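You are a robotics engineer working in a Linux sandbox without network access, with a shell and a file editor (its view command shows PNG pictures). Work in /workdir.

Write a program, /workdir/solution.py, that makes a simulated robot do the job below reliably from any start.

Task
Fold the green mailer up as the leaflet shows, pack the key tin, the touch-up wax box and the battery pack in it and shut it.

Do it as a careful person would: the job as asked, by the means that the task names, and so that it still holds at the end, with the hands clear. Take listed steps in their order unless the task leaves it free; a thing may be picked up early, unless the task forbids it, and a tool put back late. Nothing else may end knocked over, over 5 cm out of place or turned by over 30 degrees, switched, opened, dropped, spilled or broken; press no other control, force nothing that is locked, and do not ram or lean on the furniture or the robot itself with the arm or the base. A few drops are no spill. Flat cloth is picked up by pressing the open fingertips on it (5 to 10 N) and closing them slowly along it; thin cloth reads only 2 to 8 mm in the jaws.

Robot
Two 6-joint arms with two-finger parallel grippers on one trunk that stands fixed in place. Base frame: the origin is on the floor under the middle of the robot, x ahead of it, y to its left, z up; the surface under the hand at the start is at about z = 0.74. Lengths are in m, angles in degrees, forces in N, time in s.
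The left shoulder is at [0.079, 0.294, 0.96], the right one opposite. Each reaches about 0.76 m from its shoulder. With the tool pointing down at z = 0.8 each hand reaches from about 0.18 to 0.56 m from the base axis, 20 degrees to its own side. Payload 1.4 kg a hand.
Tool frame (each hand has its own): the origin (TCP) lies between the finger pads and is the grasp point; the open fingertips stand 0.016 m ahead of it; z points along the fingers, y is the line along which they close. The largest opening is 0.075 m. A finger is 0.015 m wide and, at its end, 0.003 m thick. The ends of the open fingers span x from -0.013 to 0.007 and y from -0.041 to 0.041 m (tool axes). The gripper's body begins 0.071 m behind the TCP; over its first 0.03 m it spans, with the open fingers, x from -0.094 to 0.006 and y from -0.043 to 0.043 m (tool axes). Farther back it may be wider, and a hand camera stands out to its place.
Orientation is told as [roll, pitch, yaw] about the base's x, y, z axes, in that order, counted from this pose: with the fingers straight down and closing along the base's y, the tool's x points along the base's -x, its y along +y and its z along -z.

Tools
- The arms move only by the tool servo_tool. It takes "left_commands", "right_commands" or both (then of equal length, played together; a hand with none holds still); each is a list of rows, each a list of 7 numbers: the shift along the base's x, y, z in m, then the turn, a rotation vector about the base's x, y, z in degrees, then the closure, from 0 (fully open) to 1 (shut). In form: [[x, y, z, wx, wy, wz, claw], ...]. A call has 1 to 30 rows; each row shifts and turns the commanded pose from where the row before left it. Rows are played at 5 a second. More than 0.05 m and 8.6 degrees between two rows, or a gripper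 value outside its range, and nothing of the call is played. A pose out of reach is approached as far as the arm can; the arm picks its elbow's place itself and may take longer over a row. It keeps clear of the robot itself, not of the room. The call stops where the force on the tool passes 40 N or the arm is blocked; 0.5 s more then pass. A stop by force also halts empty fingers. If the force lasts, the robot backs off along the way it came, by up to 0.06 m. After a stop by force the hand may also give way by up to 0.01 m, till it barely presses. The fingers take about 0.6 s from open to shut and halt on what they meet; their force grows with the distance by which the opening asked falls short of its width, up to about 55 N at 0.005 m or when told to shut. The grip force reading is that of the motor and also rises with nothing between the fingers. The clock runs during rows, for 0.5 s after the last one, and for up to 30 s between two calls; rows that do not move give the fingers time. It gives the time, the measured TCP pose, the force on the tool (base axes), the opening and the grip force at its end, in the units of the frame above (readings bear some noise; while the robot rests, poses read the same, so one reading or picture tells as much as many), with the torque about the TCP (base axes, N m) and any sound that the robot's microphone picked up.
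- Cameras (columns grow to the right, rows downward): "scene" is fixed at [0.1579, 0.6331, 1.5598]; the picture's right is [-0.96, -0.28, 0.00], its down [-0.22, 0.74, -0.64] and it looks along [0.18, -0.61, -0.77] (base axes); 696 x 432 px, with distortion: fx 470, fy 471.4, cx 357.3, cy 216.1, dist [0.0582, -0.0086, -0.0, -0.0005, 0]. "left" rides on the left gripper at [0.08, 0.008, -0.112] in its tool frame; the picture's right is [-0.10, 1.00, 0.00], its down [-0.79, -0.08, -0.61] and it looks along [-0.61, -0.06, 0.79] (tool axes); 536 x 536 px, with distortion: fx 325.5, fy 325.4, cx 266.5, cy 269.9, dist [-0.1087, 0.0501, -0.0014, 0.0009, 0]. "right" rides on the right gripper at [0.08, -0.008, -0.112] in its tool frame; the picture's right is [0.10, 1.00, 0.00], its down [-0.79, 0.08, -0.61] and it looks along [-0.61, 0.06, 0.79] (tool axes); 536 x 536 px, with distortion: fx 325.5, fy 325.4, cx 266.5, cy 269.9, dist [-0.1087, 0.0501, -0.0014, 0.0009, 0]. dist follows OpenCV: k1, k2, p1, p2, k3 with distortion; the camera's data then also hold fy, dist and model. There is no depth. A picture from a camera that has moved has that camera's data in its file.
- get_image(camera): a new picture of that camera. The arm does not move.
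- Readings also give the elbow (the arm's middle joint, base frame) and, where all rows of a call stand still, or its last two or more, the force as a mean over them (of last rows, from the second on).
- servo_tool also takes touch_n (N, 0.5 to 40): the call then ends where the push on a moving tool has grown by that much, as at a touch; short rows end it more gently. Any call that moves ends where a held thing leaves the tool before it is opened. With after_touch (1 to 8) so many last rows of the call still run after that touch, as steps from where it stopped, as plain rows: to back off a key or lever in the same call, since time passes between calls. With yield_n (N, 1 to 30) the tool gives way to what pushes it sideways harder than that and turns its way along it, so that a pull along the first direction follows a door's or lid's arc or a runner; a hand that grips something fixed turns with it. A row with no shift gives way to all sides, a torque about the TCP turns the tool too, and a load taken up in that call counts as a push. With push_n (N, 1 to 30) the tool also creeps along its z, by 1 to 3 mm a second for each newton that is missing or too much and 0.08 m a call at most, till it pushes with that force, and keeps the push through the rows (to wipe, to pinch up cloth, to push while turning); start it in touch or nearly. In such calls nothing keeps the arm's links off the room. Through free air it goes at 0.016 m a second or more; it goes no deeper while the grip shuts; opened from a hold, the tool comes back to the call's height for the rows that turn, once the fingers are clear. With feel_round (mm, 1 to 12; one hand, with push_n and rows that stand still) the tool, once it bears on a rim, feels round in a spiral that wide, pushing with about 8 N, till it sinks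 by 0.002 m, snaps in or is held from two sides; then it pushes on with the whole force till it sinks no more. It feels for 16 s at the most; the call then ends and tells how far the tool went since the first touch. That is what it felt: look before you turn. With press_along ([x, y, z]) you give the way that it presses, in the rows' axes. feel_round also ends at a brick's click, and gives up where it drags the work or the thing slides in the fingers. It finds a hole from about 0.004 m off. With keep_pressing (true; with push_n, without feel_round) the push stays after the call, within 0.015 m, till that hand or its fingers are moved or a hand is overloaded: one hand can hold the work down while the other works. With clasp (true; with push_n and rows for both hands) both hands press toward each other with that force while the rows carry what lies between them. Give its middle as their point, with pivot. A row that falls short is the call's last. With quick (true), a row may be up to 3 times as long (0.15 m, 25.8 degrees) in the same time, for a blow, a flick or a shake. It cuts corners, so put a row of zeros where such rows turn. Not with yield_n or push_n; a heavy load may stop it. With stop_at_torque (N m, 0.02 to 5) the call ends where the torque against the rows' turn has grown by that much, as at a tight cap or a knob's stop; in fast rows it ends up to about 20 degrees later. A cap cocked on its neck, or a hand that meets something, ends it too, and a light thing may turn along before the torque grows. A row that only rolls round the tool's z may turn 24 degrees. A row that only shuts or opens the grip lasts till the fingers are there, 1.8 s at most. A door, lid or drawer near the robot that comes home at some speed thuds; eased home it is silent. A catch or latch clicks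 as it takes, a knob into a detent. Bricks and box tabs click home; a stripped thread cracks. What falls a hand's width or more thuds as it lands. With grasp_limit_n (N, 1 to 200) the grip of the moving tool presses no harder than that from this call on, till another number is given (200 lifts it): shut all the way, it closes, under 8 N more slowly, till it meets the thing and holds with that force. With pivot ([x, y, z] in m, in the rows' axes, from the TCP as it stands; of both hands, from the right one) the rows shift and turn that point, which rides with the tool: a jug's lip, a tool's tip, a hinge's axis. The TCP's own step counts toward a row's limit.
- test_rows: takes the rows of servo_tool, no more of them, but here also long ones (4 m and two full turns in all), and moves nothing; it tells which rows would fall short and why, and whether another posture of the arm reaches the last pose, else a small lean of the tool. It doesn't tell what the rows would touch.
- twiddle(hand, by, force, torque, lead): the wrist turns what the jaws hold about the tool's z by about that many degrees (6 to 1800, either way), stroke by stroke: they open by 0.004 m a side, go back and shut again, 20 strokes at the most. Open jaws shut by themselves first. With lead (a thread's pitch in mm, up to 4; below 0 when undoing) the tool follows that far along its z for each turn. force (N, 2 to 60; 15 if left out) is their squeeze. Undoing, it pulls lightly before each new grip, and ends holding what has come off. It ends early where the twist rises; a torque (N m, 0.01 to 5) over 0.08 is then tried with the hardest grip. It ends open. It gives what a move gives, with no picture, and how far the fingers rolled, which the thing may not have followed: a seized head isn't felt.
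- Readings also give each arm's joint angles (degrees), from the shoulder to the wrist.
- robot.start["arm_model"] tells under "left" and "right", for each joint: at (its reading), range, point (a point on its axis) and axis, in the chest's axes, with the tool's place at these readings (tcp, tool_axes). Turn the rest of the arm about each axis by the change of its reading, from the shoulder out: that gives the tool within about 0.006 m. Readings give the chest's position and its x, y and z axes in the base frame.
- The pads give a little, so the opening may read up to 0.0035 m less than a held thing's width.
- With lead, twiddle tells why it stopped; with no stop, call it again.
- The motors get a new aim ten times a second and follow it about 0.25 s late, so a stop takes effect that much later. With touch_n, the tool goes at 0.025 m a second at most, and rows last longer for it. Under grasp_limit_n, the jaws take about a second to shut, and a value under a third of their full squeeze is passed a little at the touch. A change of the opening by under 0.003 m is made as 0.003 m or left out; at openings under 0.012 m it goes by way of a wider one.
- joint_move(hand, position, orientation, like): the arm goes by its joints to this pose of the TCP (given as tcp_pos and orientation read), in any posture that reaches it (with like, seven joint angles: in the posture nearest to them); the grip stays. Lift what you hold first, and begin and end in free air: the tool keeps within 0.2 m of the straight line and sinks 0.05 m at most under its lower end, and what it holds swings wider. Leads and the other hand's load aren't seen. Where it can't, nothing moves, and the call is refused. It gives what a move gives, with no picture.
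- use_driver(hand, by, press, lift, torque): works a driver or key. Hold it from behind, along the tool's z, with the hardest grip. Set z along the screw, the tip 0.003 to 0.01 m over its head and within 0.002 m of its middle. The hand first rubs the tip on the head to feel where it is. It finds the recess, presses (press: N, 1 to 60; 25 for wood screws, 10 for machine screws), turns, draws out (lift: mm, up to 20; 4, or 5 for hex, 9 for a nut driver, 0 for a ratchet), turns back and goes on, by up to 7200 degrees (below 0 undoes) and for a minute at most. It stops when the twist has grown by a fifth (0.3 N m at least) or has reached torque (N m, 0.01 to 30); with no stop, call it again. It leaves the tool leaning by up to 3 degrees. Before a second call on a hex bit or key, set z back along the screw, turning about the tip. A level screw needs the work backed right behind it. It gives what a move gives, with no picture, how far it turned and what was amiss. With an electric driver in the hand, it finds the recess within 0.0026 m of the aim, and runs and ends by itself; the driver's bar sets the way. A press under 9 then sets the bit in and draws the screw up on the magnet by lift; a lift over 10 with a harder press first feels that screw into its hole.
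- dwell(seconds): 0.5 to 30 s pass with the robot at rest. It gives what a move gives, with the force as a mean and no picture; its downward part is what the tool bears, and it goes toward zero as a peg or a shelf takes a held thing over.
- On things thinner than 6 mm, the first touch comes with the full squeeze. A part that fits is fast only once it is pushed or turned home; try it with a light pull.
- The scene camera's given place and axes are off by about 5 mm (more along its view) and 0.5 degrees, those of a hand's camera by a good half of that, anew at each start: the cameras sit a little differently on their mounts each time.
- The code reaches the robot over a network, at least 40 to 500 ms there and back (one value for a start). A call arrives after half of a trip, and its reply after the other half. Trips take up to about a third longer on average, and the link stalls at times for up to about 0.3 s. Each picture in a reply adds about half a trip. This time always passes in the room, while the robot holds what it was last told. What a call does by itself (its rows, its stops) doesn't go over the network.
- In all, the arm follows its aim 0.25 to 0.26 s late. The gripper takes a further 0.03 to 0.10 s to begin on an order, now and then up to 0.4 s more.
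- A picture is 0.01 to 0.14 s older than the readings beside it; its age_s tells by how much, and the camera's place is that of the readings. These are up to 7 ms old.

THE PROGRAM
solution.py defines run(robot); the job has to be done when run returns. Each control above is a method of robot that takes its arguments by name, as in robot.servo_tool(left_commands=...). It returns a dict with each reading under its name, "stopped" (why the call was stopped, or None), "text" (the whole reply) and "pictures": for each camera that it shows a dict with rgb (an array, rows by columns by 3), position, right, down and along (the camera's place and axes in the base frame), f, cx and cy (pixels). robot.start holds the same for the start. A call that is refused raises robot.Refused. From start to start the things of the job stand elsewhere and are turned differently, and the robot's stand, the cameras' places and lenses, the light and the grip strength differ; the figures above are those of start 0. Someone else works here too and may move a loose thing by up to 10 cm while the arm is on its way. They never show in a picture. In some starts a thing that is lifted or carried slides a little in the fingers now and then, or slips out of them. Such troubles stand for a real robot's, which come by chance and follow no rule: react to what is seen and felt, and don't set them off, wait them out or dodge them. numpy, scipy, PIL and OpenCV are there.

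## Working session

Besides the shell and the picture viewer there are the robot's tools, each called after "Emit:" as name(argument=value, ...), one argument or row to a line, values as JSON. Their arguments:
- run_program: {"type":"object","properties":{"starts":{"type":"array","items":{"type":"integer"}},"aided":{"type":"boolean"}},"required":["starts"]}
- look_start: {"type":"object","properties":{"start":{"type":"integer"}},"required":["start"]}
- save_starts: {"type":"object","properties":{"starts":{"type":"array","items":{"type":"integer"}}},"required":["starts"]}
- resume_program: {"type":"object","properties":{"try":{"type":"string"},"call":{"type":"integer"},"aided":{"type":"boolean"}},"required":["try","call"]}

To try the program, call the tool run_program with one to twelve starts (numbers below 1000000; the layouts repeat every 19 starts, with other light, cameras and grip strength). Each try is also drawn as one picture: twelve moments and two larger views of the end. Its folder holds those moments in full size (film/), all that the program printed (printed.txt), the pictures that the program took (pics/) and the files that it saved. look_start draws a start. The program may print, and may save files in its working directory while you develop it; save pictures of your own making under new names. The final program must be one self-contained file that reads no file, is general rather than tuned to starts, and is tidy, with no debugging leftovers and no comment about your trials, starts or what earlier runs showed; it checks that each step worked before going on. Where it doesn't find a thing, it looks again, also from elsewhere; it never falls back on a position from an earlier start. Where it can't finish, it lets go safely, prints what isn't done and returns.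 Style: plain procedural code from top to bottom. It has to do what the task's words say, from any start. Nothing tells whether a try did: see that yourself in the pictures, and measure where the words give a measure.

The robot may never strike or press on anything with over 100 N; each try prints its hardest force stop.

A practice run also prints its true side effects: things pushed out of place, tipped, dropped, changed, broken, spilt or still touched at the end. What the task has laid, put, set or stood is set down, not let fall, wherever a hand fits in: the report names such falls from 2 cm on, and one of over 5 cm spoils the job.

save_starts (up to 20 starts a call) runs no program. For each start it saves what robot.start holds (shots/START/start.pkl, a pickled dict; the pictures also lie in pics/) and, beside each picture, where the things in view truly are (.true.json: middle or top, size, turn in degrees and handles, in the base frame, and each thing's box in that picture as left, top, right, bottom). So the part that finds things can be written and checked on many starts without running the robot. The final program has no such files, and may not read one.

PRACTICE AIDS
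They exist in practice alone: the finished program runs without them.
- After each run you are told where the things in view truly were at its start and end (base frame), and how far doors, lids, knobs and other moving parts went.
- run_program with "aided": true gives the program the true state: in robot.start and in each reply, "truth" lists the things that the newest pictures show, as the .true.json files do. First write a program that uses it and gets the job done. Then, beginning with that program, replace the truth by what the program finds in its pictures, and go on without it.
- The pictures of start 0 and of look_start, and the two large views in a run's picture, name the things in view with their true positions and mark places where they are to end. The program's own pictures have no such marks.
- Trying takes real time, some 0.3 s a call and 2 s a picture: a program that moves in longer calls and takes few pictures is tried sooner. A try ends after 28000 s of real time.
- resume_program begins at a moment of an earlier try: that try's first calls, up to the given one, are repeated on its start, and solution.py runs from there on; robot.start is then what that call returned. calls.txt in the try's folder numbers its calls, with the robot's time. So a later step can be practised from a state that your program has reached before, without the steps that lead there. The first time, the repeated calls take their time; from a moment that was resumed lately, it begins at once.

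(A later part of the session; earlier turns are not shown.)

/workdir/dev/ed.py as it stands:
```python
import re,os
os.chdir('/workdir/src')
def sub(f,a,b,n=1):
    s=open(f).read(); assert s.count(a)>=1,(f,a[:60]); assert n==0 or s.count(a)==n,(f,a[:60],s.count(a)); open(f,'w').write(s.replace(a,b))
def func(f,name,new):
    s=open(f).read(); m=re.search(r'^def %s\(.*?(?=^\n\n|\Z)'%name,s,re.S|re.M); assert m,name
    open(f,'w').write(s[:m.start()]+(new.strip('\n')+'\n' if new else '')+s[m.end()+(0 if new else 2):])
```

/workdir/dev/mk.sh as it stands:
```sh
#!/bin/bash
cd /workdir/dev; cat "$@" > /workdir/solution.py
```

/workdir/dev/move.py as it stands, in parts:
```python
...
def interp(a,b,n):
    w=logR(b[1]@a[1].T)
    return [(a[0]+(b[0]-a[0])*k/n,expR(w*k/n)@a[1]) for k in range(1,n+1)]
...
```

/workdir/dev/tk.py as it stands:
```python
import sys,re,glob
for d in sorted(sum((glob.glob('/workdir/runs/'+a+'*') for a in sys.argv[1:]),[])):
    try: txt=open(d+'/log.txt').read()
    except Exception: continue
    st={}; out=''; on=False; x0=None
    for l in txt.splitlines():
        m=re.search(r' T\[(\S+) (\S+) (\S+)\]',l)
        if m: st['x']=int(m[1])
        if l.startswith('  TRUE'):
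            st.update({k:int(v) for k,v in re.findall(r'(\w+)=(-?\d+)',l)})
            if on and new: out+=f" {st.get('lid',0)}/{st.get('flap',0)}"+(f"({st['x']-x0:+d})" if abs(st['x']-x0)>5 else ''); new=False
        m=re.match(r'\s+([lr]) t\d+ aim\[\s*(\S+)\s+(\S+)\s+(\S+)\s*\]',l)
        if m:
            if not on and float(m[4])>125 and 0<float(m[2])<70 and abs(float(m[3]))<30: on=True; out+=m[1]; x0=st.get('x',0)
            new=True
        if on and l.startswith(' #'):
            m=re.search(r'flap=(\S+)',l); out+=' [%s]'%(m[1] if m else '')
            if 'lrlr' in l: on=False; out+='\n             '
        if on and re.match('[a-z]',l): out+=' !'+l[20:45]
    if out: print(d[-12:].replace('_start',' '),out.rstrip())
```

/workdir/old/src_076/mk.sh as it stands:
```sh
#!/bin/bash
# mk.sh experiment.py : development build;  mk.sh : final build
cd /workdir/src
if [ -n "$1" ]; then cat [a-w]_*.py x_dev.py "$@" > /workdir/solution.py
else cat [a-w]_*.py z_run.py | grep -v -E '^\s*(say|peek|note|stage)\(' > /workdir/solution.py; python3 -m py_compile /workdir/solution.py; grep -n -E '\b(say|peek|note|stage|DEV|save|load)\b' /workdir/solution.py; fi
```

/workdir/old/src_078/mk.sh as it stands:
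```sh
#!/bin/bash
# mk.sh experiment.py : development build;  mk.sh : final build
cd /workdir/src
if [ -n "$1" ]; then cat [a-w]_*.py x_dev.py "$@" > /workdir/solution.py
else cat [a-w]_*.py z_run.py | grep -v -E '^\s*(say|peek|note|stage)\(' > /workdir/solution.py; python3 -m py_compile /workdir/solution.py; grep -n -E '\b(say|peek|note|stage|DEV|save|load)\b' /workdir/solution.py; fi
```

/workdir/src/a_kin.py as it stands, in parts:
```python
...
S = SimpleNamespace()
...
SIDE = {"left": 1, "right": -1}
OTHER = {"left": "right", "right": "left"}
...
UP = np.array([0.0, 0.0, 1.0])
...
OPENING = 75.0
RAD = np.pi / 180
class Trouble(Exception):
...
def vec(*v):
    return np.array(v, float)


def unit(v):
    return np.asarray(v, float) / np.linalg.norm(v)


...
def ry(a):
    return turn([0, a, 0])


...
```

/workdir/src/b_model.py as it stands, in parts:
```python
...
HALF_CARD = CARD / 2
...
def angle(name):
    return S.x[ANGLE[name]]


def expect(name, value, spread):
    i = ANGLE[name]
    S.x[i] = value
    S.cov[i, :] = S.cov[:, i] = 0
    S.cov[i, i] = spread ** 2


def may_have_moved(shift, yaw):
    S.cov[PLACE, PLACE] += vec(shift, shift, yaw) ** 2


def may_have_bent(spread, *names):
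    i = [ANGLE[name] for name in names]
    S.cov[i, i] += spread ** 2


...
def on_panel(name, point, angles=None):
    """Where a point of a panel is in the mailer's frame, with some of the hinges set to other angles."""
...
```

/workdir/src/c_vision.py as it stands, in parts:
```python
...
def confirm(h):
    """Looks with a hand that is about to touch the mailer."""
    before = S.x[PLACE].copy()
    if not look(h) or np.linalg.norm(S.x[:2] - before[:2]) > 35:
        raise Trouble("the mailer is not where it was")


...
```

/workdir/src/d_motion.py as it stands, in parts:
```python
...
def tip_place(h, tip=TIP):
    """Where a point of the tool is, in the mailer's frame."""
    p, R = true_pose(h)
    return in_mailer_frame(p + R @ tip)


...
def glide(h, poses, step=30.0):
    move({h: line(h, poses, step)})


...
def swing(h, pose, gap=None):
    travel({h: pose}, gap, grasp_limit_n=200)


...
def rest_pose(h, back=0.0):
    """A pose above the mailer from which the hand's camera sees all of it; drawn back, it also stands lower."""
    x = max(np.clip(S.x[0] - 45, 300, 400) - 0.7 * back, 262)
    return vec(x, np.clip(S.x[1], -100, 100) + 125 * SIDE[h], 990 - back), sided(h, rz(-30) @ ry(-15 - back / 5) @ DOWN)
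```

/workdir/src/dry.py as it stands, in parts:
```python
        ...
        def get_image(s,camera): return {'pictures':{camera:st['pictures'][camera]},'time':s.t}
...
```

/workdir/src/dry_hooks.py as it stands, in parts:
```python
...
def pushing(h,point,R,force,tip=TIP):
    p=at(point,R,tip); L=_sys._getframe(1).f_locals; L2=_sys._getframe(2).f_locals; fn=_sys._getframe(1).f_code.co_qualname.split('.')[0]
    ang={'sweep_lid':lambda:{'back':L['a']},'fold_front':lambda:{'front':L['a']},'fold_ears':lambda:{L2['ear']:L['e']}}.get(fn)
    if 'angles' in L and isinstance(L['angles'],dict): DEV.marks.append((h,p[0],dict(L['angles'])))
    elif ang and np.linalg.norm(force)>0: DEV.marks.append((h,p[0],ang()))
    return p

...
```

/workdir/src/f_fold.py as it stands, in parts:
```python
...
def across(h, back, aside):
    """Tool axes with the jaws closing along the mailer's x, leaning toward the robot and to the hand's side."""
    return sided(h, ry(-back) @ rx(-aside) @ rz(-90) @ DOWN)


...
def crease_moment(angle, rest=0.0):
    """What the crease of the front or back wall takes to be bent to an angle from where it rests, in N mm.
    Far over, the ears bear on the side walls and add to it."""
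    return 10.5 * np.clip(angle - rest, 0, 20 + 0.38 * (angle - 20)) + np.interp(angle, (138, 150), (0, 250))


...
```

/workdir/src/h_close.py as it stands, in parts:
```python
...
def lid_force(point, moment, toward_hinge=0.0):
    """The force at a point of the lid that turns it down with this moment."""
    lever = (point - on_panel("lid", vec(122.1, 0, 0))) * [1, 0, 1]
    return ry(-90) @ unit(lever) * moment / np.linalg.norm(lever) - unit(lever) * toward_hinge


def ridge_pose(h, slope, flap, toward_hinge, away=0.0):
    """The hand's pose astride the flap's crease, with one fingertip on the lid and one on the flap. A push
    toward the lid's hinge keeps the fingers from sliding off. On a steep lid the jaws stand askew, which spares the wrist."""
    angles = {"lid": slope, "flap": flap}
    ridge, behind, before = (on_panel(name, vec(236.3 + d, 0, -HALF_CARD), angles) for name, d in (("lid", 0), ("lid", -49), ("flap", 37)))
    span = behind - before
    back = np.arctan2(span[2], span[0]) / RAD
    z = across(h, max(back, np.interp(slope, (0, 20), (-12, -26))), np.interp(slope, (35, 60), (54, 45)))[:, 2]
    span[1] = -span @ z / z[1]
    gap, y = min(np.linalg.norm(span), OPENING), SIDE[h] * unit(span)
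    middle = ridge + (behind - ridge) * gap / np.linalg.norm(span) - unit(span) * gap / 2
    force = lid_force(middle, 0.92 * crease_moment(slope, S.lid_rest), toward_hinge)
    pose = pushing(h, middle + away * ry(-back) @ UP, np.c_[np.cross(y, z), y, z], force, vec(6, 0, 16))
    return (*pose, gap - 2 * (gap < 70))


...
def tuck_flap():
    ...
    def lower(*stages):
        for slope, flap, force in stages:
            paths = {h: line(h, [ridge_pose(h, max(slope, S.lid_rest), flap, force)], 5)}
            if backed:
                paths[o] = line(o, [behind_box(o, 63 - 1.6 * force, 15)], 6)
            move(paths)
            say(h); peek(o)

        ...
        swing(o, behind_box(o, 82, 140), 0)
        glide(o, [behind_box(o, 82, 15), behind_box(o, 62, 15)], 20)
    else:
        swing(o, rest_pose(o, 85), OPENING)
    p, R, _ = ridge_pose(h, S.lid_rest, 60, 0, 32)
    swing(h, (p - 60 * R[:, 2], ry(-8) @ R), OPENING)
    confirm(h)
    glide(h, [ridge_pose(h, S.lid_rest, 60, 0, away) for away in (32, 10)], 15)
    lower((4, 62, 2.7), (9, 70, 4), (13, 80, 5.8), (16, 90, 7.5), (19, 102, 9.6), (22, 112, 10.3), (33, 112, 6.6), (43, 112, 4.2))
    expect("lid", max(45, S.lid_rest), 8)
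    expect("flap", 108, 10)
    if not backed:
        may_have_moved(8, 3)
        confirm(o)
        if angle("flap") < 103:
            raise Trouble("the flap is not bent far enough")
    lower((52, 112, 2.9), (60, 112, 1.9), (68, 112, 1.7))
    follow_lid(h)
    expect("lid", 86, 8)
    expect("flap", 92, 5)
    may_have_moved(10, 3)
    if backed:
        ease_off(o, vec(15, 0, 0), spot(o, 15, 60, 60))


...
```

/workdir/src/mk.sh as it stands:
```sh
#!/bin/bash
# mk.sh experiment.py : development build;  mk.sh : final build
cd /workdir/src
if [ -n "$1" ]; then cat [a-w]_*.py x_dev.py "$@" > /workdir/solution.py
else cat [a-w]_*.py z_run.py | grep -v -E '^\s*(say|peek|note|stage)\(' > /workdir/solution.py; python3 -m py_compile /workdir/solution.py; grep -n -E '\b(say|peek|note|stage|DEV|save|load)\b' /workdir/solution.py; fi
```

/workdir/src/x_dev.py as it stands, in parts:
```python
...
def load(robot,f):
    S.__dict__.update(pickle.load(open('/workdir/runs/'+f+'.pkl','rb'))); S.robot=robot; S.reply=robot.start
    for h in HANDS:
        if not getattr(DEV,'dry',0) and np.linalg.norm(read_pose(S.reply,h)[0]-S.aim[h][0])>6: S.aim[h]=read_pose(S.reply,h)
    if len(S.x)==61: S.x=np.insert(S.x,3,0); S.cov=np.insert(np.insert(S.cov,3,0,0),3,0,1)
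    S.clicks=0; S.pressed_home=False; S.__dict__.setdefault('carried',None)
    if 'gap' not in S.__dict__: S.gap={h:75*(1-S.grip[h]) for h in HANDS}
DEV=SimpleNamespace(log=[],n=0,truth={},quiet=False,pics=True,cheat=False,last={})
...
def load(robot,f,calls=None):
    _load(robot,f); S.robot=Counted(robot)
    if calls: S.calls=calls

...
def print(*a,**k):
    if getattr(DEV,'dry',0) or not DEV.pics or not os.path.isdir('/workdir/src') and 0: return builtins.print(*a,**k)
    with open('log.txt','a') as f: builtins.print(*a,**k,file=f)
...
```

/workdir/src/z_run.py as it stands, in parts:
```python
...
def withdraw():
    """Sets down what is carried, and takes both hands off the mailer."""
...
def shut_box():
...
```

```bash
cd /workdir/src; cat > e9.py <<'E'
def ridge_pose(h, slope, flap, toward_hinge, away=0.0):
    angles = {"lid": slope, "flap": flap}
    slack = np.interp(flap, (90, 112), (DEV.slack, 0))
    ridge, behind, before = (on_panel(name, vec(236.3 + d, 0, -HALF_CARD - z), angles) for name, d, z in (("lid", 0, 0), ("lid", -49, slack), ("flap", DEV.lever, 0)))
    span = behind - before
    back = np.arctan2(span[2], span[0]) / RAD
    z = across(h, max(back, np.interp(slope, (0, 20), (-12, -26))), np.interp(slope, (35, 60), (54, 45)))[:, 2]
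    span[1] = -span @ z / z[1]
    gap, y = min(np.linalg.norm(span), OPENING), SIDE[h] * unit(span)
    middle = ridge + (behind - ridge) * gap / np.linalg.norm(span) - unit(span) * gap / 2
    force = lid_force(middle, 0.92 * crease_moment(slope, S.lid_rest), toward_hinge)
    pose = pushing(h, middle + away * ry(-back) @ UP, np.c_[np.cross(y, z), y, z], force, vec(6, 0, 16))
    return (*pose, gap - 2 * (gap < 70))

def trial(h, e, stages):
    o=OTHER[h]; S.lid_rest=1
    p, R, _ = ridge_pose(h, S.lid_rest, 60, 0, 32)
    swing(h, (p - 60 * R[:, 2], ry(-8) @ R), OPENING)
    may_have_moved(3,1); may_have_bent(3,'lid','flap'); confirm(h)
    print('TRIAL',h,e,DEV.slack,DEV.lever)
    S.x[0]-=e
    glide(h, [ridge_pose(h, S.lid_rest, 60, 0, away) for away in (32, 10)], 15)
    for st in stages:
        glide(h,[ridge_pose(h,*st)],5); DEV.last={}; r=S.robot.get_image(camera=o); T={t['name']:t for t in r['truth']}
        print('   st',st,np.round(tip_place(h)),round(T['green mailer lid']['now']),round(T.get('green mailer tuck flap',{}).get('now',0)),round(T['green mailer']['centre'][0]*1000))
    glide(h,[ridge_pose(h,12,90,3),ridge_pose(h,4,65,0),ridge_pose(h,1,60,0,32)],10)
    S.x[0]+=e

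def run(robot):
    load(robot,'079_start217/c514',514)
    h='left'
    swing('right', rest_pose('right', 85), OPENING)
    DEV.slack=4; DEV.lever=39
    st=((2, 62, 2.7), (6, 72, 4), (10, 82, 5.8), (13, 92, 7.5), (16, 102, 9.6), (20, 112, 10.3))
    for e in (0,-5,-9,3,6):
        trial(h,e,st)
E
./mk.sh z_run.py e9.py; grep -o "'green mailer[^']*'" ../runs/079_start217/*.txt | sort | uniq | head -3; python3 - <<'E'
import pickle
d=pickle.load(open('/workdir/runs/079_start217/o076.pkl','rb'))
print(list(d[-1]))
E
```

```text
['green mailer', 'key tin', 'green mailer inside', 'touch-up wax box', 'battery pack', 'green mailer tuck flap', 'green mailer lid', 'green mailer right lid wing', 'green mailer front wall', 'green mailer left lid wing', 'green mailer right wall top', 'green mailer left wall top', 'green mailer right inner wall', 'green mailer right front ear', 'green mailer back wall', 'green mailer right outer wall']
```

Emit:
resume_program(
  try="079_start217",
  call=514,
  aided=true,
)

```text
start 217: the program crashed; ended at 790 s after 35 calls; force stops 0; side effects: none; picture: runs/080_start217/film.png
truly, at the start (base frame, m): green mailer middle [0.35, 0.072, 0.741], turned -79.0 degrees; key tin middle [0.437, 0.3, 0.748], turned 98.0 degrees; green mailer inside top [0.354, 0.073, 0.743], turned -79.0 degrees; touch-up wax box middle [0.473, -0.161, 0.748], turned 15.0 degrees; battery pack middle [0.489, -0.242, 0.749], turned 154.0 degrees; green mailer left outer wall middle [0.325, 0.199, 0.741], turned to -0.0 degrees (shut 90.0, open 0.0); green mailer left wall top middle [0.318, 0.233, 0.741], turned to 0.0 degrees (shut 90.0, open 0.0); green mailer left back ear middle [0.414, 0.208, 0.741], turned to 0.0 degrees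 (shut 90.0, open 0.0); green mailer left inner wall middle [0.311, 0.267, 0.741], turned to 0.0 degrees (shut 90.0, open 0.0); green mailer left front ear middle [0.239, 0.173, 0.741], turned to -0.0 degrees (shut 90.0, open 0.0); green mailer left lid wing middle [0.505, 0.215, 0.741], turned to 0.0 degrees (shut 90.0, open 0.0); green mailer back wall middle [0.439, 0.09, 0.741], turned to -0.0 degrees (shut 90.0, open 0.0); green mailer front wall middle [0.262, 0.054, 0.741], turned to 0.0 degrees (shut 90.0, open 0.0); green mailer lid middle [0.526, 0.107, 0.741], turned to -0.0 degrees (shut 90.0, open 0.0); green mailer tuck flap middle [0.61, 0.124, 0.741], turned to -0.0 degrees (shut 90.0, open 0.0); green mailer right back ear middle [0.461, -0.03, 0.741], turned to 0.0 degrees (shut 90.0, open 0.0)
truly, at the end (base frame, m): green mailer middle [0.429, 0.032, 0.741], turned -95.0 degrees; key tin middle [0.435, 0.078, 0.751], turned 175.0 degrees; green mailer inside top [0.433, 0.032, 0.743], turned -95.0 degrees; touch-up wax box middle [0.432, -0.021, 0.751], turned -3.0 degrees; battery pack middle [0.437, 0.026, 0.752], turned 177.0 degrees; green mailer tuck flap middle [0.414, 0.033, 0.916], turned to 54.1 degrees (shut 90.0, open 0.0); green mailer lid middle [0.464, 0.029, 0.857], turned to 22.3 degrees (shut 90.0, open 0.0); green mailer left lid wing middle [0.45, 0.112, 0.849], turned to 102.9 degrees (shut 90.0, open 0.0); green mailer right lid wing middle [0.435, -0.052, 0.849], turned to 98.8 degrees (shut 90.0, open 0.0); green mailer right wall top middle [0.421, -0.063, 0.805], turned to 77.5 degrees (shut 90.0, open 0.0); green mailer left wall top middle [0.437, 0.127, 0.805], turned to 78.9 degrees (shut 90.0, open 0.0); green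 mailer right outer wall middle [0.421, -0.066, 0.773], turned to 89.7 degrees (shut 90.0, open 0.0); green mailer right inner wall middle [0.422, -0.059, 0.775], turned to 101.7 degrees (shut 90.0, open 0.0); green mailer back wall middle [0.487, 0.027, 0.773], turned to 91.2 degrees (shut 90.0, open 0.0); green mailer left inner wall middle [0.437, 0.123, 0.775], turned to 100.3 degrees (shut 90.0, open 0.0); green mailer front wall middle [0.37, 0.037, 0.773], turned to 89.4 degrees (shut 90.0, open 0.0)
truly, parts that move: green mailer left outer wall turns from 90 (shut) to 0 (open) degrees: -0 at the start, -1.8 to 90.6 on the way, 89.7 at the end; green mailer left wall top turns from 90 (shut) to 0 (open) degrees: 0 at the start, -1.2 to 80.9 on the way, 78.9 at the end; green mailer left back ear turns from 90 (shut) to 0 (open) degrees: 0 at the start, -18.8 to 168.5 on the way, 89.5 at the end; green mailer left inner wall turns from 90 (shut) to 0 (open) degrees: 0 at the start, 0 to 138.7 on the way, 100.3 at the end; green mailer left front ear turns from 90 (shut) to 0 (open) degrees: -0 at the start, -77.1 to 153.9 on the way, 89.5 at the end; green mailer left lid wing turns from 90 (shut) to 0 (open) degrees: 0 at the start, 0 to 172 on the way, 102.9 at the end; green mailer back wall turns from 90 (shut) to 0 (open) degrees: -0 at the start, -0.8 to 146.6 on the way, 91.2 at the end; green mailer front wall turns from 90 (shut) to 0 (open) degrees: 0 at the start, 0 to 161 on the way, 89.4 at the end
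Traceback (most recent call last):
  File "solution.py", line 2216, in run
    trial(h,e,st)
    ~~~~~^^^^^^^^
  File "solution.py", line 2199, in trial
    may_have_moved(3,1); may_have_bent(3,'lid','flap'); confirm(h)
                                                        ~~~~~~~^^^
  File "solution.py", line 550, in confirm
    raise Trouble("the mailer is not where it was")
<run_path>.Trouble: the mailer is not where it was
```

```bash
cd /workdir; cat runs/080_start217/log.txt | cut -c1-200; ls runs/080_start217/pics | head -60
```

```text
 #1 l t763 100/110 d[ 0 -1 -1] box[383  12   0] T[396 13 1] Ltop=95/79 Rfe=83/90 Rbe=84/90 Rtop=97/78 Rinn=90/102
TRIAL left 0 4 39
   st (2, 62, 2.7) [ 53. -16. 164.] 5 54 396
   st (6, 72, 4) [ 46. -14. 159.] 12 58 396
   st (10, 82, 5.8) [ 36. -12. 153.] 19 66 396
   st (13, 92, 7.5) [ 28. -11. 151.] 24 75 397
   st (16, 102, 9.6) [ 23.  -4. 142.] 34 80 411
   st (20, 112, 10.3) [ 20.   2. 132.] 45 76 428
 #2 l t776 37/114 d[8 9 0] box[371  13  -6] T[428 26 -3] lid=1/21 Lbe=85/90 Ltop=95/79 Rfe=83/90 Rtop=97/78 Rinn=90/102
TRIAL left -5 4 39
   st (2, 62, 2.7) [ 54. -16. 163.] 24 54 428
   st (6, 72, 4) [ 47. -12. 154.] 26 54 428
   st (10, 82, 5.8) [ 39.  -7. 147.] 30 56 427
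   st (13, 92, 7.5) [ 34.  -4. 141.] 36 62 427
   st (16, 102, 9.6) [ 30.  -1. 136.] 41 69 429
   st (20, 112, 10.3) [ 26.   2. 130.] 46 73 433
 #3 l t790 32/120 FAIL d[0 0 0] box[371  13  -6] T[429 32 -5] lid=1/22 flap=50/54 Lbe=85/90 Ltop=95/79 Linn=92/100 Rfe=83/90 Rtop=97/78 Rinn=90/102
566_right.json
566_right.png
569_left.json
569_left.png
572_right.json
572_right.png
574_right.json
574_right.png
576_right.json
576_right.png
578_right.json
578_right.png
580_right.json
580_right.png
582_right.json
582_right.png
585_left.json
585_left.png
588_right.json
588_right.png
590_right.json
590_right.png
592_right.json
592_right.png
594_right.json
594_right.png
596_right.json
596_right.png
598_right.json
598_right.png
601_left.json
601_left.png
```

```bash
cd /workdir; python3 - <<'E'
import cv2,numpy as np
ims=[cv2.imread(f'runs/080_start217/pics/{n}_right.png')[::-1,::-1] for n in (572,574,576,578,580,582)]
ims=[cv2.resize(i[60:380,60:460],None,fx=1.4,fy=1.4) for i in ims]
cv2.imwrite('v/a.png',np.vstack([np.hstack(ims[:3]),np.hstack(ims[3:])]))
E
```

```text
(no output)
```

View /workdir/v/a.png

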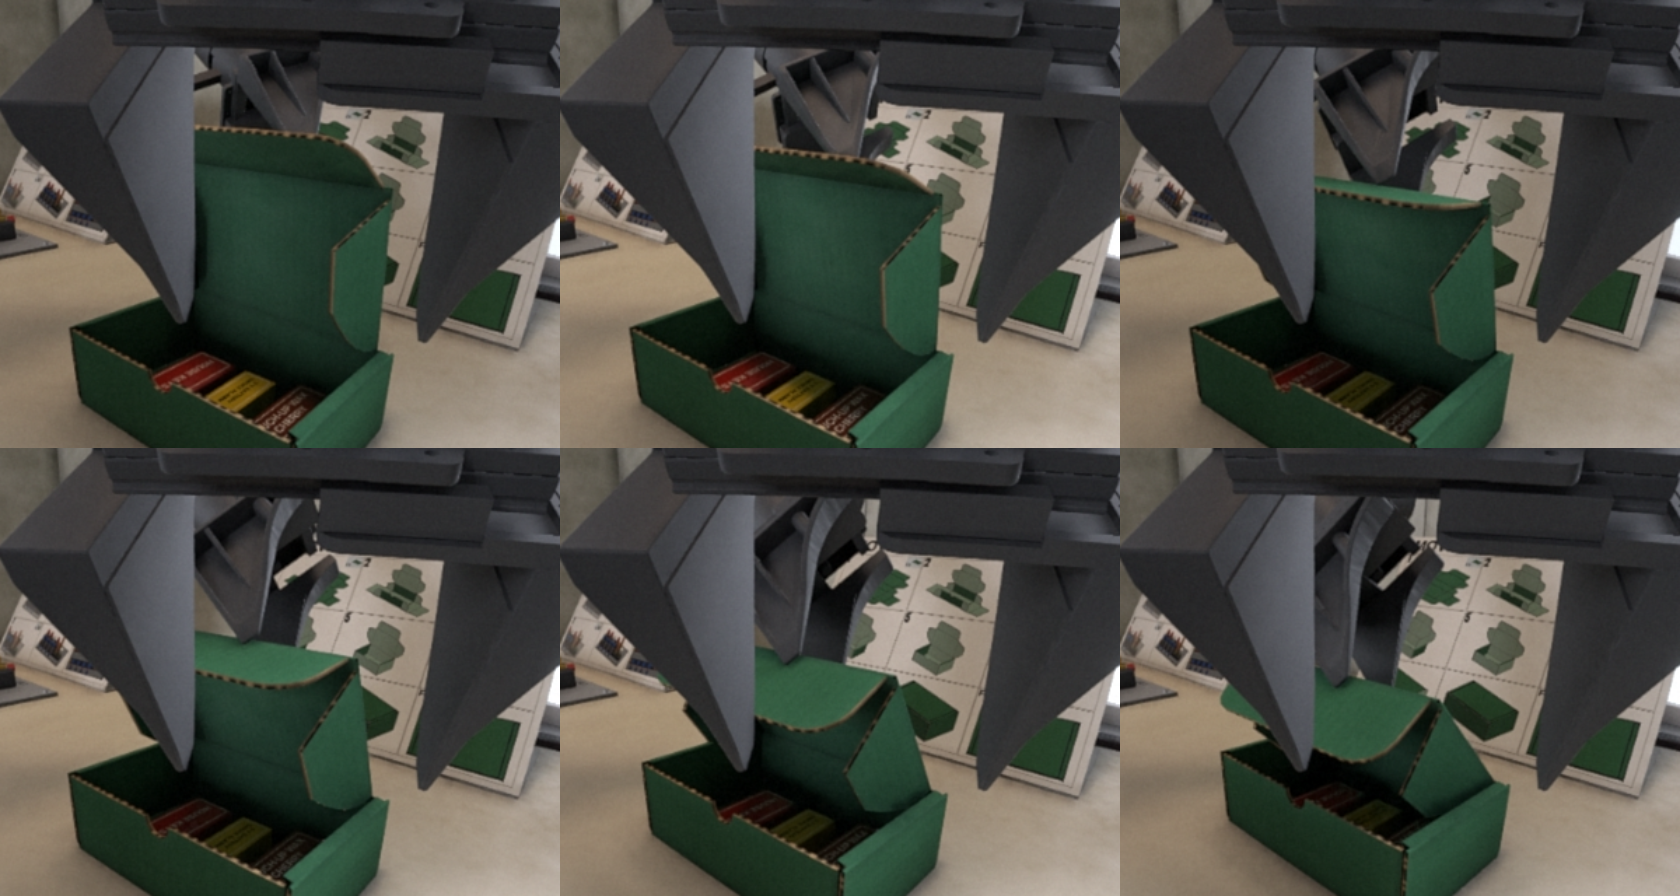

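```bash
cd /workdir/src; python3 - <<'E'
s=open('e9.py').read()
s=s.replace('(("lid", 0, 0), ("lid", -49, slack), ("flap", DEV.lever, 0))','(("lid", 0, 0), ("lid", -np.interp(flap,(60,100),(27,49)), slack), ("flap", np.interp(flap,(90,112),(DEV.lever,37)), 0))')
s=s.replace("DEV.slack=4; DEV.lever=39","DEV.slack=2; DEV.lever=46")
s=s.replace("st=((2, 62, 2.7), (6, 72, 4), (10, 82, 5.8), (13, 92, 7.5), (16, 102, 9.6), (20, 112, 10.3))","st=((4, 62, 2), (9, 70, 3.2), (13, 80, 4.7), (16, 90, 6.2), (19, 102, 8.6), (22, 112, 10.3))")
s=s.replace("for e in (0,-5,-9,3,6)","for e in (0,4,-4,8,-8)")
s=s.replace("np.round(tip_place(h)),","np.round(tip_place(h)),round(S.gap[h]),")
open('e9.py','w').write(s)
E
./mk.sh z_run.py e9.py
```

```text
(no output)
```

Emit:
resume_program(
  try="079_start217",
  call=514,
  aided=true,
)

```text
start 217: the program ran to its end; ended at 835 s after 81 calls; force stops 0; side effects: none; picture: runs/081_start217/film.png
truly, at the start (base frame, m): green mailer middle [0.35, 0.072, 0.741], turned -79.0 degrees; key tin middle [0.437, 0.3, 0.748], turned 98.0 degrees; green mailer inside top [0.354, 0.073, 0.743], turned -79.0 degrees; touch-up wax box middle [0.473, -0.161, 0.748], turned 15.0 degrees; battery pack middle [0.489, -0.242, 0.749], turned 154.0 degrees; green mailer left outer wall middle [0.325, 0.199, 0.741], turned to -0.0 degrees (shut 90.0, open 0.0); green mailer left wall top middle [0.318, 0.233, 0.741], turned to 0.0 degrees (shut 90.0, open 0.0); green mailer left back ear middle [0.414, 0.208, 0.741], turned to 0.0 degrees (shut 90.0, open 0.0); green mailer left inner wall middle [0.311, 0.267, 0.741], turned to 0.0 degrees (shut 90.0, open 0.0); green mailer left front ear middle [0.239,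 0.173, 0.741], turned to -0.0 degrees (shut 90.0, open 0.0); green mailer left lid wing middle [0.505, 0.215, 0.741], turned to 0.0 degrees (shut 90.0, open 0.0); green mailer back wall middle [0.439, 0.09, 0.741], turned to -0.0 degrees (shut 90.0, open 0.0); green mailer front wall middle [0.262, 0.054, 0.741], turned to 0.0 degrees (shut 90.0, open 0.0); green mailer lid middle [0.526, 0.107, 0.741], turned to -0.0 degrees (shut 90.0, open 0.0); green mailer tuck flap middle [0.61, 0.124, 0.741], turned to -0.0 degrees (shut 90.0, open 0.0); green mailer right back ear middle [0.461, -0.03, 0.741], turned to 0.0 degrees (shut 90.0, open 0.0)
truly, at the end (base frame, m): green mailer middle [0.388, -0.004, 0.741], turned -82.0 degrees; key tin middle [0.387, 0.041, 0.751], turned -172.0 degrees; green mailer inside top [0.392, -0.004, 0.743], turned -82.0 degrees; touch-up wax box middle [0.403, -0.052, 0.751], turned 10.0 degrees; battery pack middle [0.398, -0.008, 0.752], turned -170.0 degrees; green mailer tuck flap middle [0.414, -0.001, 0.928], turned to 68.4 degrees (shut 90.0, open 0.0); green mailer lid middle [0.443, 0.003, 0.862], turned to 1.6 degrees (shut 90.0, open 0.0); green mailer left lid wing middle [0.409, 0.081, 0.862], turned to 102.7 degrees (shut 90.0, open 0.0); green mailer right lid wing middle [0.432, -0.082, 0.862], turned to 98.9 degrees (shut 90.0, open 0.0); green mailer right wall top middle [0.402, -0.099, 0.805], turned to 77.1 degrees (shut 90.0, open 0.0); green mailer right front ear middle [0.369, -0.103, 0.772], turned to 89.5 degrees (shut 90.0, open 0.0); green mailer front wall middle [0.329, -0.013, 0.773], turned to 89.5 degrees (shut 90.0, open 0.0); green mailer right inner wall middle [0.401, -0.095, 0.775], turned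 to 102.1 degrees (shut 90.0, open 0.0); green mailer right outer wall middle [0.402, -0.102, 0.773], turned to 89.7 degrees (shut 90.0, open 0.0); green mailer back wall middle [0.446, 0.004, 0.773], turned to 91.0 degrees (shut 90.0, open 0.0); green mailer left wall top middle [0.375, 0.09, 0.805], turned to 78.6 degrees (shut 90.0, open 0.0)
truly, parts that move: green mailer left outer wall turns from 90 (shut) to 0 (open) degrees: -0 at the start, -0 to 89.7 on the way, 89.7 at the end; green mailer left wall top turns from 90 (shut) to 0 (open) degrees: 0 at the start, 0 to 79.2 on the way, 78.6 at the end; green mailer left back ear turns from 90 (shut) to 0 (open) degrees: 0 at the start, 0 to 0 on the way, 0 at the end; green mailer left inner wall turns from 90 (shut) to 0 (open) degrees: 0 at the start, 0 to 100.6 on the way, 100.6 at the end; green mailer left front ear turns from 90 (shut) to 0 (open) degrees: -0 at the start, -0 to 89.5 on the way, 89.5 at the end; green mailer left lid wing turns from 90 (shut) to 0 (open) degrees: 0 at the start, 0 to 103.1 on the way, 102.7 at the end; green mailer back wall turns from 90 (shut) to 0 (open) degrees: -0 at the start, -0 to 91.2 on the way, 91 at the end; green mailer front wall turns from 90 (shut) to 0 (open) degrees: 0 at the start, 0 to 89.5 on the way, 89.5 at the end
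```

```bash
cd /workdir; cat runs/081_start217/log.txt | cut -c1-100
```

```text
 #1 l t763 96/105 d[ 1  0 -1] box[383  12   0] T[396 13 1] Ltop=95/79 Rfe=83/90 Rbe=84/90 Rtop=97/78
TRIAL left 0 2 46
   st (4, 62, 2) [ 42. -12. 175.] 71 6 59 396
   st (9, 70, 3.2) [ 31.  -9. 168.] 68 9 72 396
   st (13, 80, 4.7) [ 24.  -7. 159.] 66 13 85 396
   st (16, 90, 6.2) [ 21.  -4. 151.] 65 13 97 396
   st (19, 102, 8.6) [ 22.  -2. 139.] 58 13 115 396
   st (22, 112, 10.3) [ 21.  -3. 140.] 49 14 115 396
 #2 l t778 73/83 d[ 2 -3  0] box[382  12   2] T[394 8 3] lid=5/2 flap=55/64 Ltop=95/79 Rfe=83/90 Rbe
TRIAL left 4 2 46
   st (4, 62, 2) [ 41. -12. 176.] 71 3 65 394
   st (9, 70, 3.2) [ 30.  -9. 167.] 68 6 78 394
   st (13, 80, 4.7) [ 25.  -7. 158.] 66 8 92 394
   st (16, 90, 6.2) [ 23.  -2. 149.] 65 9 102 393
   st (19, 102, 8.6) [ 24.  -2. 141.] 58 10 115 390
   st (22, 112, 10.3) [ 21.  -3. 141.] 49 13 115 390
 #3 l t793 75/83 d[ 2  0 -1] box[381  11   4] T[388 5 4] flap=58/67 Ltop=95/79 Rfe=83/90 Rbe=84/90 R
TRIAL left -4 2 46
   st (4, 62, 2) [ 41. -13. 174.] 71 2 67 388
   st (9, 70, 3.2) [ 31.  -9. 166.] 68 6 76 388
   st (13, 80, 4.7) [ 25.  -6. 159.] 66 9 92 388
   st (16, 90, 6.2) [ 21.  -3. 149.] 65 10 106 388
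   st (19, 102, 8.6) [ 20.  -3. 142.] 58 11 115 388
   st (22, 112, 10.3) [ 16.  -2. 141.] 49 14 115 391
 #4 l t807 75/84 d[-2  2 -1] box[383   9   4] T[392 3 5] lid=7/2 flap=62/68 Ltop=95/79 Rfe=83/90 Rbe
TRIAL left 8 2 46
   st (4, 62, 2) [ 40. -14. 176.] 71 2 68 392
   st (9, 70, 3.2) [ 31.  -9. 167.] 68 6 80 392
   st (13, 80, 4.7) [ 26.  -5. 158.] 66 7 92 392
   st (16, 90, 6.2) [ 23.  -3. 148.] 65 9 105 391
   st (19, 102, 8.6) [ 22.  -1. 140.] 58 10 115 386
   st (22, 112, 10.3) [ 20.  -2. 141.] 49 13 115 387
 #5 l t822 56/68 d[ 4 -4 -1] box[380  10   6] T[386 -2 8] lid=7/2 flap=61/68 Ltop=95/79 Rfe=83/90 Rt
TRIAL left -8 2 46
   st (4, 62, 2) [ 41. -13. 174.] 71 2 68 386
   st (9, 70, 3.2) [ 31. -10. 166.] 68 6 73 386
   st (13, 80, 4.7) [ 24.  -7. 158.] 66 9 91 386
   st (16, 90, 6.2) [ 20.  -5. 150.] 65 10 106 386
   st (19, 102, 8.6) [ 19.  -5. 145.] 58 11 115 386
   st (22, 112, 10.3) [ 10.  -5. 142.] 49 15 115 386
```

```bash
cd /workdir/src; python3 - <<'E'
import sys; sys.path.insert(0,'/workdir/dev')
from ed import *
sub('h_close.py','''    """The hand's pose astride the flap's crease, with one fingertip on the lid and one on the flap. A push
    toward the lid's hinge keeps the fingers from sliding off. On a steep lid the jaws stand askew, which spares the wrist."""
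    angles = {"lid": slope, "flap": flap}
    ridge, behind, before = (on_panel(name, vec(236.3 + d, 0, -HALF_CARD), angles) for name, d in (("lid", 0), ("lid", -49), ("flap", 37)))
''','''    """The hand's pose astride the flap's crease, with one fingertip on the lid and one on the flap. Till the flap
    is square, the finger stays far out on it, or the lid would give way instead. A push toward the lid's hinge
    keeps the fingers from sliding off. On a steep lid the jaws stand askew, which spares the wrist."""
    angles, shy = {"lid": slope, "flap": flap}, np.interp(flap, (90, 112), (1, 0))
    ridge = on_panel("lid", vec(236.3, 0, -HALF_CARD), angles)
    behind = on_panel("lid", vec(np.interp(flap, (60, 100), (209, 187)), 0, -HALF_CARD - 2 * shy), angles)
    before = on_panel("flap", vec(273 + 8 * shy, 0, -HALF_CARD), angles)
''')
sub('h_close.py','''    lower((4, 62, 2.7), (9, 70, 4), (13, 80, 5.8), (16, 90, 7.5), (19, 102, 9.6), (22, 112, 10.3), (33, 112, 6.6), (43, 112, 4.2))
    expect("lid", max(45, S.lid_rest), 8)
    expect("flap", 108, 10)
    if not backed:
        may_have_moved(8, 3)
        confirm(o)
        if angle("flap") < 103:
            raise Trouble("the flap is not bent far enough")
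    lower((52, 112, 2.9), (60, 112, 1.9), (68, 112, 1.7))
''','''    lower((4, 62, 2), (8, 71, 3.2), (12, 81, 4.7), (14, 91, 6.2), (17, 102, 8.6), (21, 112, 10.3))
    expect("lid", max(20, S.lid_rest), 9)
    expect("flap", 105, 14)
    if not backed:
        may_have_moved(6, 2)
        confirm(o)
        if angle("flap") < 103 or angle("lid") > 31:
            raise Trouble("the flap is not bent far enough")
    lower((33, 112, 6.6), (43, 112, 4.2), (52, 112, 2.9), (60, 112, 1.9), (68, 112, 1.7))
''')
E
cat > e9.py <<'E'
def run(robot):
    load(robot,'079_start217/c514',514)
    try: shut_box(); print('SHUT')
    except Trouble as t: print('Not done',t); withdraw()
E
./mk.sh z_run.py e9.py
```

```text
(no output)
```

Emit:
resume_program(
  try="079_start217",
  call=514,
  aided=true,
)

```text
start 217: the program ran to its end; ended at 815 s after 54 calls; force stops 0; side effects: none; picture: runs/082_start217/film.png
truly, at the start (base frame, m): green mailer middle [0.35, 0.072, 0.741], turned -79.0 degrees; key tin middle [0.437, 0.3, 0.748], turned 98.0 degrees; green mailer inside top [0.354, 0.073, 0.743], turned -79.0 degrees; touch-up wax box middle [0.473, -0.161, 0.748], turned 15.0 degrees; battery pack middle [0.489, -0.242, 0.749], turned 154.0 degrees; green mailer left outer wall middle [0.325, 0.199, 0.741], turned to -0.0 degrees (shut 90.0, open 0.0); green mailer left wall top middle [0.318, 0.233, 0.741], turned to 0.0 degrees (shut 90.0, open 0.0); green mailer left back ear middle [0.414, 0.208, 0.741], turned to 0.0 degrees (shut 90.0, open 0.0); green mailer left inner wall middle [0.311, 0.267, 0.741], turned to 0.0 degrees (shut 90.0, open 0.0); green mailer left front ear middle [0.239, 0.173, 0.741], turned to -0.0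 degrees (shut 90.0, open 0.0); green mailer left lid wing middle [0.505, 0.215, 0.741], turned to 0.0 degrees (shut 90.0, open 0.0); green mailer back wall middle [0.439, 0.09, 0.741], turned to -0.0 degrees (shut 90.0, open 0.0); green mailer front wall middle [0.262, 0.054, 0.741], turned to 0.0 degrees (shut 90.0, open 0.0); green mailer lid middle [0.526, 0.107, 0.741], turned to -0.0 degrees (shut 90.0, open 0.0); green mailer tuck flap middle [0.61, 0.124, 0.741], turned to -0.0 degrees (shut 90.0, open 0.0); green mailer right back ear middle [0.461, -0.03, 0.741], turned to 0.0 degrees (shut 90.0, open 0.0)
truly, at the end (base frame, m): green mailer left wall top middle [0.403, 0.113, 0.805], turned to 78.9 degrees (shut 90.0, open 0.0); green mailer right wall top middle [0.403, -0.077, 0.805], turned to 77.4 degrees (shut 90.0, open 0.0); green mailer left lid wing middle [0.404, 0.099, 0.779], turned to 102.9 degrees (shut 90.0, open 0.0); green mailer left inner wall middle [0.403, 0.109, 0.775], turned to 100.3 degrees (shut 90.0, open 0.0); green mailer left outer wall middle [0.403, 0.116, 0.773], turned to 89.7 degrees (shut 90.0, open 0.0); green mailer right lid wing middle [0.404, -0.066, 0.779], turned to 98.9 degrees (shut 90.0, open 0.0); green mailer right front ear middle [0.37, -0.077, 0.772], turned to 89.5 degrees (shut 90.0, open 0.0); green mailer right inner wall middle [0.403, -0.074, 0.775], turned to 101.7 degrees (shut 90.0, open 0.0); green mailer right outer wall middle [0.403, -0.081, 0.773], turned to 89.7 degrees (shut 90.0, open 0.0); green mailer lid middle [0.404, 0.018, 0.802], turned to 91.5 degrees (shut 90.0, open 0.0); green mailer front wall middle [0.343, 0.018, 0.773], turned to 89.3 degrees (shut 90.0, open 0.0); green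 mailer tuck flap middle [0.347, 0.018, 0.772], turned to 88.1 degrees (shut 90.0, open 0.0); green mailer back wall middle [0.461, 0.018, 0.773], turned to 90.8 degrees (shut 90.0, open 0.0)
truly, parts that move: green mailer left outer wall turns from 90 (shut) to 0 (open) degrees: -0 at the start, -0 to 89.7 on the way, 89.7 at the end; green mailer left wall top turns from 90 (shut) to 0 (open) degrees: 0 at the start, 0 to 79.2 on the way, 78.9 at the end; green mailer left back ear turns from 90 (shut) to 0 (open) degrees: 0 at the start, 0 to 0 on the way, 0 at the end; green mailer left inner wall turns from 90 (shut) to 0 (open) degrees: 0 at the start, 0 to 100.3 on the way, 100.3 at the end; green mailer left front ear turns from 90 (shut) to 0 (open) degrees: -0 at the start, -0 to 89.5 on the way, 89.5 at the end; green mailer left lid wing turns from 90 (shut) to 0 (open) degrees: 0 at the start, 0 to 103.1 on the way, 102.9 at the end; green mailer back wall turns from 90 (shut) to 0 (open) degrees: -0 at the start, -0 to 91.2 on the way, 90.8 at the end; green mailer front wall turns from 90 (shut) to 0 (open) degrees: 0 at the start, 0 to 89.4 on the way, 89.3 at the end
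```

```bash
cd /workdir; cat runs/082_start217/log.txt | cut -c1-130; python3 dev/tk.py 082
```

```text
== DONE folding the flap t 759.7 call 514
== DONE folding the wings t 759.7 call 514
== DONE squaring the box up t 759.7 call 514
 #1 l t763 95/105 d[3 0 0] box[383  12   0] T[396 13 1] Ltop=95/79 Rfe=83/90 Rbe=84/90 Rtop=97/78 Rinn=90/102
   l t767 aim[ 40.3 -13.5 172.9] at[ 42.7 -13.4 173.6] F[ 6. -1.  1.] gap71.8
  TRUE  back=91 Linn=100 Lwin=103 Ltop=79 lid=6 Rfe=90 Rinn=102 Rwin=99 Rout=90 Rtop=78 flap=60 x=396 y=13
   l t768 aim[ 32.3  -9.2 163.3] at[ 33.2 -10.6 166.8] F[ 6. -2.  1.] gap68.8
  TRUE  front=89 lid=9 flap=72
   l t769 aim[ 26.6  -4.2 151.9] at[ 25.6  -8.6 158.5] F[-3. -0.  0.] gap65.9
  TRUE  lid=12 flap=84
   l t771 aim[ 26.5  -0.7 141.6] at[ 24.3  -6.9 151.5] F[-3. -1.  2.] gap63.1
  TRUE  flap=96
   l t773 aim[ 29.3   3.  129.7] at[ 24.7  -3.8 141.5] F[ 0. -1.  5.] gap57.4
  TRUE  Lout=90 flap=112
   l t774 aim[ 29.6   6.3 122.4] at[ 23.8  -4.8 140.4] F[ 2. -3.  9.] gap51.8
  TRUE  flap=115
 #2 r t774 130/218 d[ 1 -1  0] box[383  12   0] T[396 13 1] lid=14 flap=117/115 Ltop=95/79 Linn=91/100 Rtop=97/78 Rinn=90/102
   l t777 aim[  8.7   3.9 119.6] at[  7.   -6.8 133.1] F[ 3. -1.  6.] gap51.5
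  TRUE  lid=24
   l t778 aim[ -7.3   2.6 111.5] at[ -5.2  -7.6 123.2] F[ 3. -0.  6.] gap51.5
  TRUE  lid=35
   l t780 aim[-18.7   2.5 100.4] at[-14.4  -8.7 112.3] F[2. 0. 5.] gap51.1
  TRUE  lid=44
   l t781 aim[-26.9   2.7  88.3] at[-20.3  -7.7 100.2] F[-1.  1.  9.] gap50.5
  TRUE  lid=54
   l t784 aim[-31.1   3.5  75.5] at[-25.4  -6.   83.7] F[ 1. -0.  6.] gap49.4
  TRUE  lid=70 flap=103 x=406
   l t785 aim[-48.3   6.4  72.1] at[-40.7   3.8  74.7] F[-0. -1.  1.] gap55.7
  TRUE  lid=83 flap=96 x=403 y=17
   l t787 aim[-55.2   8.9  68.5] at[-45.8   5.1  70.2] F[-2.  1.  4.] gap63.8
  TRUE  lid=89 flap=90
   l t788 aim[-60.1  11.   63.8] at[-51.9   4.8  69.8] F[-4.  5. 14.] gap74.6
  TRUE  lid=91 flap=88
 #3 lrlr t793 596/783 d[-5 -5  0] box[387  16  -1] T[403 18 0] lid=92 flap=85 Lfe=85/90 Ltop=95/79 Linn=91/100 Rfe=84/90 Rtop=97/7
== DONE tucking the flap in t 793.1 call 555
 #4 l t804 65/71 d[ 1 -5 -2] box[384  21  -1] T[403 18 0] Ltop=95/79 Linn=91/100 Rtop=97/78 Rinn=89/102
   l t809 aim[-52.1  18.5  49.6] at[-43.8   9.4  57.8] F[-3.  2. 27.] gap0.0
  TRUE  Lfe=90
 #5 lrlr t815 474/696 d[-4  4  1] box[391  16  -1] T[403 18 0] lid=86/92 Lfe=83/90 Ltop=96/79 Linn=91/100 Rfe=84/90 Rtop=98/77 Rin
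== DONE pressing the lid shut t 814.8 call 568
SHUT
082 217 l 6/60 9/72 12/84 12/96 12/112 12/115 [117/115] 24/115 35/115 44/115 54/115 70/103(+10) 83/96(+7) 89/90(+7) 91/88(+7) [85]
```

```bash
cd /workdir/src; sed -i 's/273 + 8 \* shy/273 + 15 * shy/' h_close.py; ./mk.sh z_run.py e9.py; sed -i 's/273 + 15 \* shy/273 + 8 * shy/' h_close.py
```

```text
(no output)
```

Emit:
resume_program(
  try="079_start217",
  call=514,
  aided=true,
)

```text
start 217: the program ran to its end; ended at 811 s after 54 calls; force stops 0; side effects: none; picture: runs/083_start217/film.png
truly, at the start (base frame, m): green mailer middle [0.35, 0.072, 0.741], turned -79.0 degrees; key tin middle [0.437, 0.3, 0.748], turned 98.0 degrees; green mailer inside top [0.354, 0.073, 0.743], turned -79.0 degrees; touch-up wax box middle [0.473, -0.161, 0.748], turned 15.0 degrees; battery pack middle [0.489, -0.242, 0.749], turned 154.0 degrees; green mailer left outer wall middle [0.325, 0.199, 0.741], turned to -0.0 degrees (shut 90.0, open 0.0); green mailer left wall top middle [0.318, 0.233, 0.741], turned to 0.0 degrees (shut 90.0, open 0.0); green mailer left back ear middle [0.414, 0.208, 0.741], turned to 0.0 degrees (shut 90.0, open 0.0); green mailer left inner wall middle [0.311, 0.267, 0.741], turned to 0.0 degrees (shut 90.0, open 0.0); green mailer left front ear middle [0.239, 0.173, 0.741], turned to -0.0 degrees (shut 90.0, open 0.0); green mailer left lid wing middle [0.505, 0.215, 0.741], turned to 0.0 degrees (shut 90.0, open 0.0); green mailer back wall middle [0.439, 0.09, 0.741], turned to -0.0 degrees (shut 90.0, open 0.0); green mailer front wall middle [0.262, 0.054, 0.741], turned to 0.0 degrees (shut 90.0, open 0.0); green mailer lid middle [0.526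, 0.107, 0.741], turned to -0.0 degrees (shut 90.0, open 0.0); green mailer tuck flap middle [0.61, 0.124, 0.741], turned to -0.0 degrees (shut 90.0, open 0.0); green mailer right back ear middle [0.461, -0.03, 0.741], turned to 0.0 degrees (shut 90.0, open 0.0)
truly, at the end (base frame, m): green mailer middle [0.401, 0.014, 0.741], turned -89.0 degrees; green mailer left wall top middle [0.399, 0.109, 0.805], turned to 78.9 degrees (shut 90.0, open 0.0); green mailer right wall top middle [0.402, -0.081, 0.805], turned to 77.4 degrees (shut 90.0, open 0.0); green mailer left lid wing middle [0.401, 0.096, 0.779], turned to 102.9 degrees (shut 90.0, open 0.0); green mailer left front ear middle [0.366, 0.109, 0.772], turned to 89.5 degrees (shut 90.0, open 0.0); green mailer left inner wall middle [0.4, 0.106, 0.775], turned to 100.4 degrees (shut 90.0, open 0.0); green mailer left outer wall middle [0.399, 0.113, 0.773], turned to 89.7 degrees (shut 90.0, open 0.0); green mailer right lid wing middle [0.403, -0.069, 0.779], turned to 99.0 degrees (shut 90.0, open 0.0); green mailer right inner wall middle [0.402, -0.077, 0.775], turned to 101.8 degrees (shut 90.0, open 0.0); green mailer right outer wall middle [0.402, -0.084, 0.773], turned to 89.7 degrees (shut 90.0, open 0.0); green mailer lid middle [0.401, 0.014, 0.802], turned to 91.5 degrees (shut 90.0, open 0.0); green mailer front wall middle [0.341, 0.013, 0.773], turned to 89.2 degrees (shut 90.0, open 0.0); green mailer tuck flap middle [0.345, 0.013, 0.772], turned to 88.1 degrees (shut 90.0, open 0.0); green mailer back wall middle [0.459, 0.015, 0.773], turned to 90.8 degrees (shut 90.0, open 0.0); leaflet middle [0.767, 0.063, 0.873], turned -90.0 degrees
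truly, parts that move: green mailer left outer wall turns from 90 (shut) to 0 (open) degrees: -0 at the start, -0 to 89.7 on the way, 89.7 at the end; green mailer left wall top turns from 90 (shut) to 0 (open) degrees: 0 at the start, 0 to 79.2 on the way, 78.9 at the end; green mailer left back ear turns from 90 (shut) to 0 (open) degrees: 0 at the start, 0 to 0 on the way, 0 at the end; green mailer left inner wall turns from 90 (shut) to 0 (open) degrees: 0 at the start, 0 to 100.4 on the way, 100.4 at the end; green mailer left front ear turns from 90 (shut) to 0 (open) degrees: -0 at the start, -0 to 89.5 on the way, 89.5 at the end; green mailer left lid wing turns from 90 (shut) to 0 (open) degrees: 0 at the start, 0 to 103.1 on the way, 102.9 at the end; green mailer back wall turns from 90 (shut) to 0 (open) degrees: -0 at the start, -0 to 91.2 on the way, 90.8 at the end; green mailer front wall turns from 90 (shut) to 0 (open) degrees: 0 at the start, 0 to 89.4 on the way, 89.2 at the end
```

```bash
cd /workdir; cat runs/083_start217/log.txt | grep -v '^ #' | cut -c1-100; python3 dev/tk.py 083
```

```text
== DONE folding the flap t 759.7 call 514
== DONE folding the wings t 759.7 call 514
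== DONE squaring the box up t 759.7 call 514
   l t767 aim[ 37.7 -13.7 174.6] at[ 38.7 -12.6 175.3] F[ 7. -2.  2.] gap74.8
  TRUE  back=91 Linn=100 Lwin=103 Ltop=79 lid=6 Rfe=90 Rinn=102 Rwin=99 Rout=90 Rtop=78 flap=61 x=39
   l t768 aim[ 28.9  -9.  164.3] at[ 29.9  -8.9 166.3] F[ 6. -1.  1.] gap74.8
  TRUE  front=89 Lout=90 lid=9 flap=74
   l t770 aim[ 23.1  -3.3 152.2] at[ 23.7  -3.9 156.5] F[ 7. -3.  2.] gap74.8
  TRUE  lid=11 flap=88
   l t771 aim[ 23.2   0.7 141.4] at[ 22.6  -3.  149. ] F[ 3. -2.  4.] gap70.4
  TRUE  flap=98
   l t772 aim[ 27.9   3.9 129.4] at[ 24.7  -1.9 139.4] F[-2. -1.  3.] gap59.8
  TRUE  flap=115
   l t773 aim[ 29.6   6.3 122.4] at[ 24.1  -2.3 140.2] F[-6. -1.  8.] gap52.0
  TRUE  lid=13
   l t776 aim[  8.5   3.9 119.5] at[  7.4  -4.5 133.5] F[ 3. -2.  7.] gap51.5
  TRUE  lid=24
   l t777 aim[ -7.5   2.7 111.4] at[ -4.6  -5.5 123.7] F[3. 0. 6.] gap51.4
  TRUE  lid=34
   l t779 aim[-18.8   2.5 100.2] at[-15.1  -6.4 111.7] F[0. 2. 8.] gap50.6
  TRUE  lid=45
   l t782 aim[-27.1   2.8  88.1] at[-20.4  -7.6  98.5] F[ 3. -3.  2.] gap48.0
  TRUE  lid=59 flap=110 x=403 y=11
   l t783 aim[-31.2   3.6  75.3] at[-24.5  -6.5  86.7] F[ 4. -3.  1.] gap48.0
  TRUE  lid=67
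   l t785 aim[-48.3   6.5  72. ] at[-38.9   1.1  78.2] F[-4.  1.  3.] gap57.1
  TRUE  lid=79 flap=99 x=401 y=14
   l t786 aim[-55.3   9.   68.3] at[-43.1   1.9  74.7] F[-2.  1.  4.] gap63.8
  TRUE  lid=85 flap=94
   l t787 aim[-60.2  11.2  63.7] at[-47.9   2.5  70.5] F[-2.  1.  6.] gap75.0
  TRUE  lid=91 flap=88
== DONE tucking the flap in t 792.5 call 555
   l t805 aim[-51.8  19.2  48.4] at[-43.2   9.2  60.9] F[-5.  4. 26.] gap0.0
  TRUE  Lfe=90
== DONE pressing the lid shut t 810.6 call 568
SHUT
083 217 l 6/61 9/74 11/88 11/98 11/115 13/115 [117/115] 24/115 34/115 45/115 59/110(+7) 67/110(+7) 79/99 85/94 91/88 [85]
```

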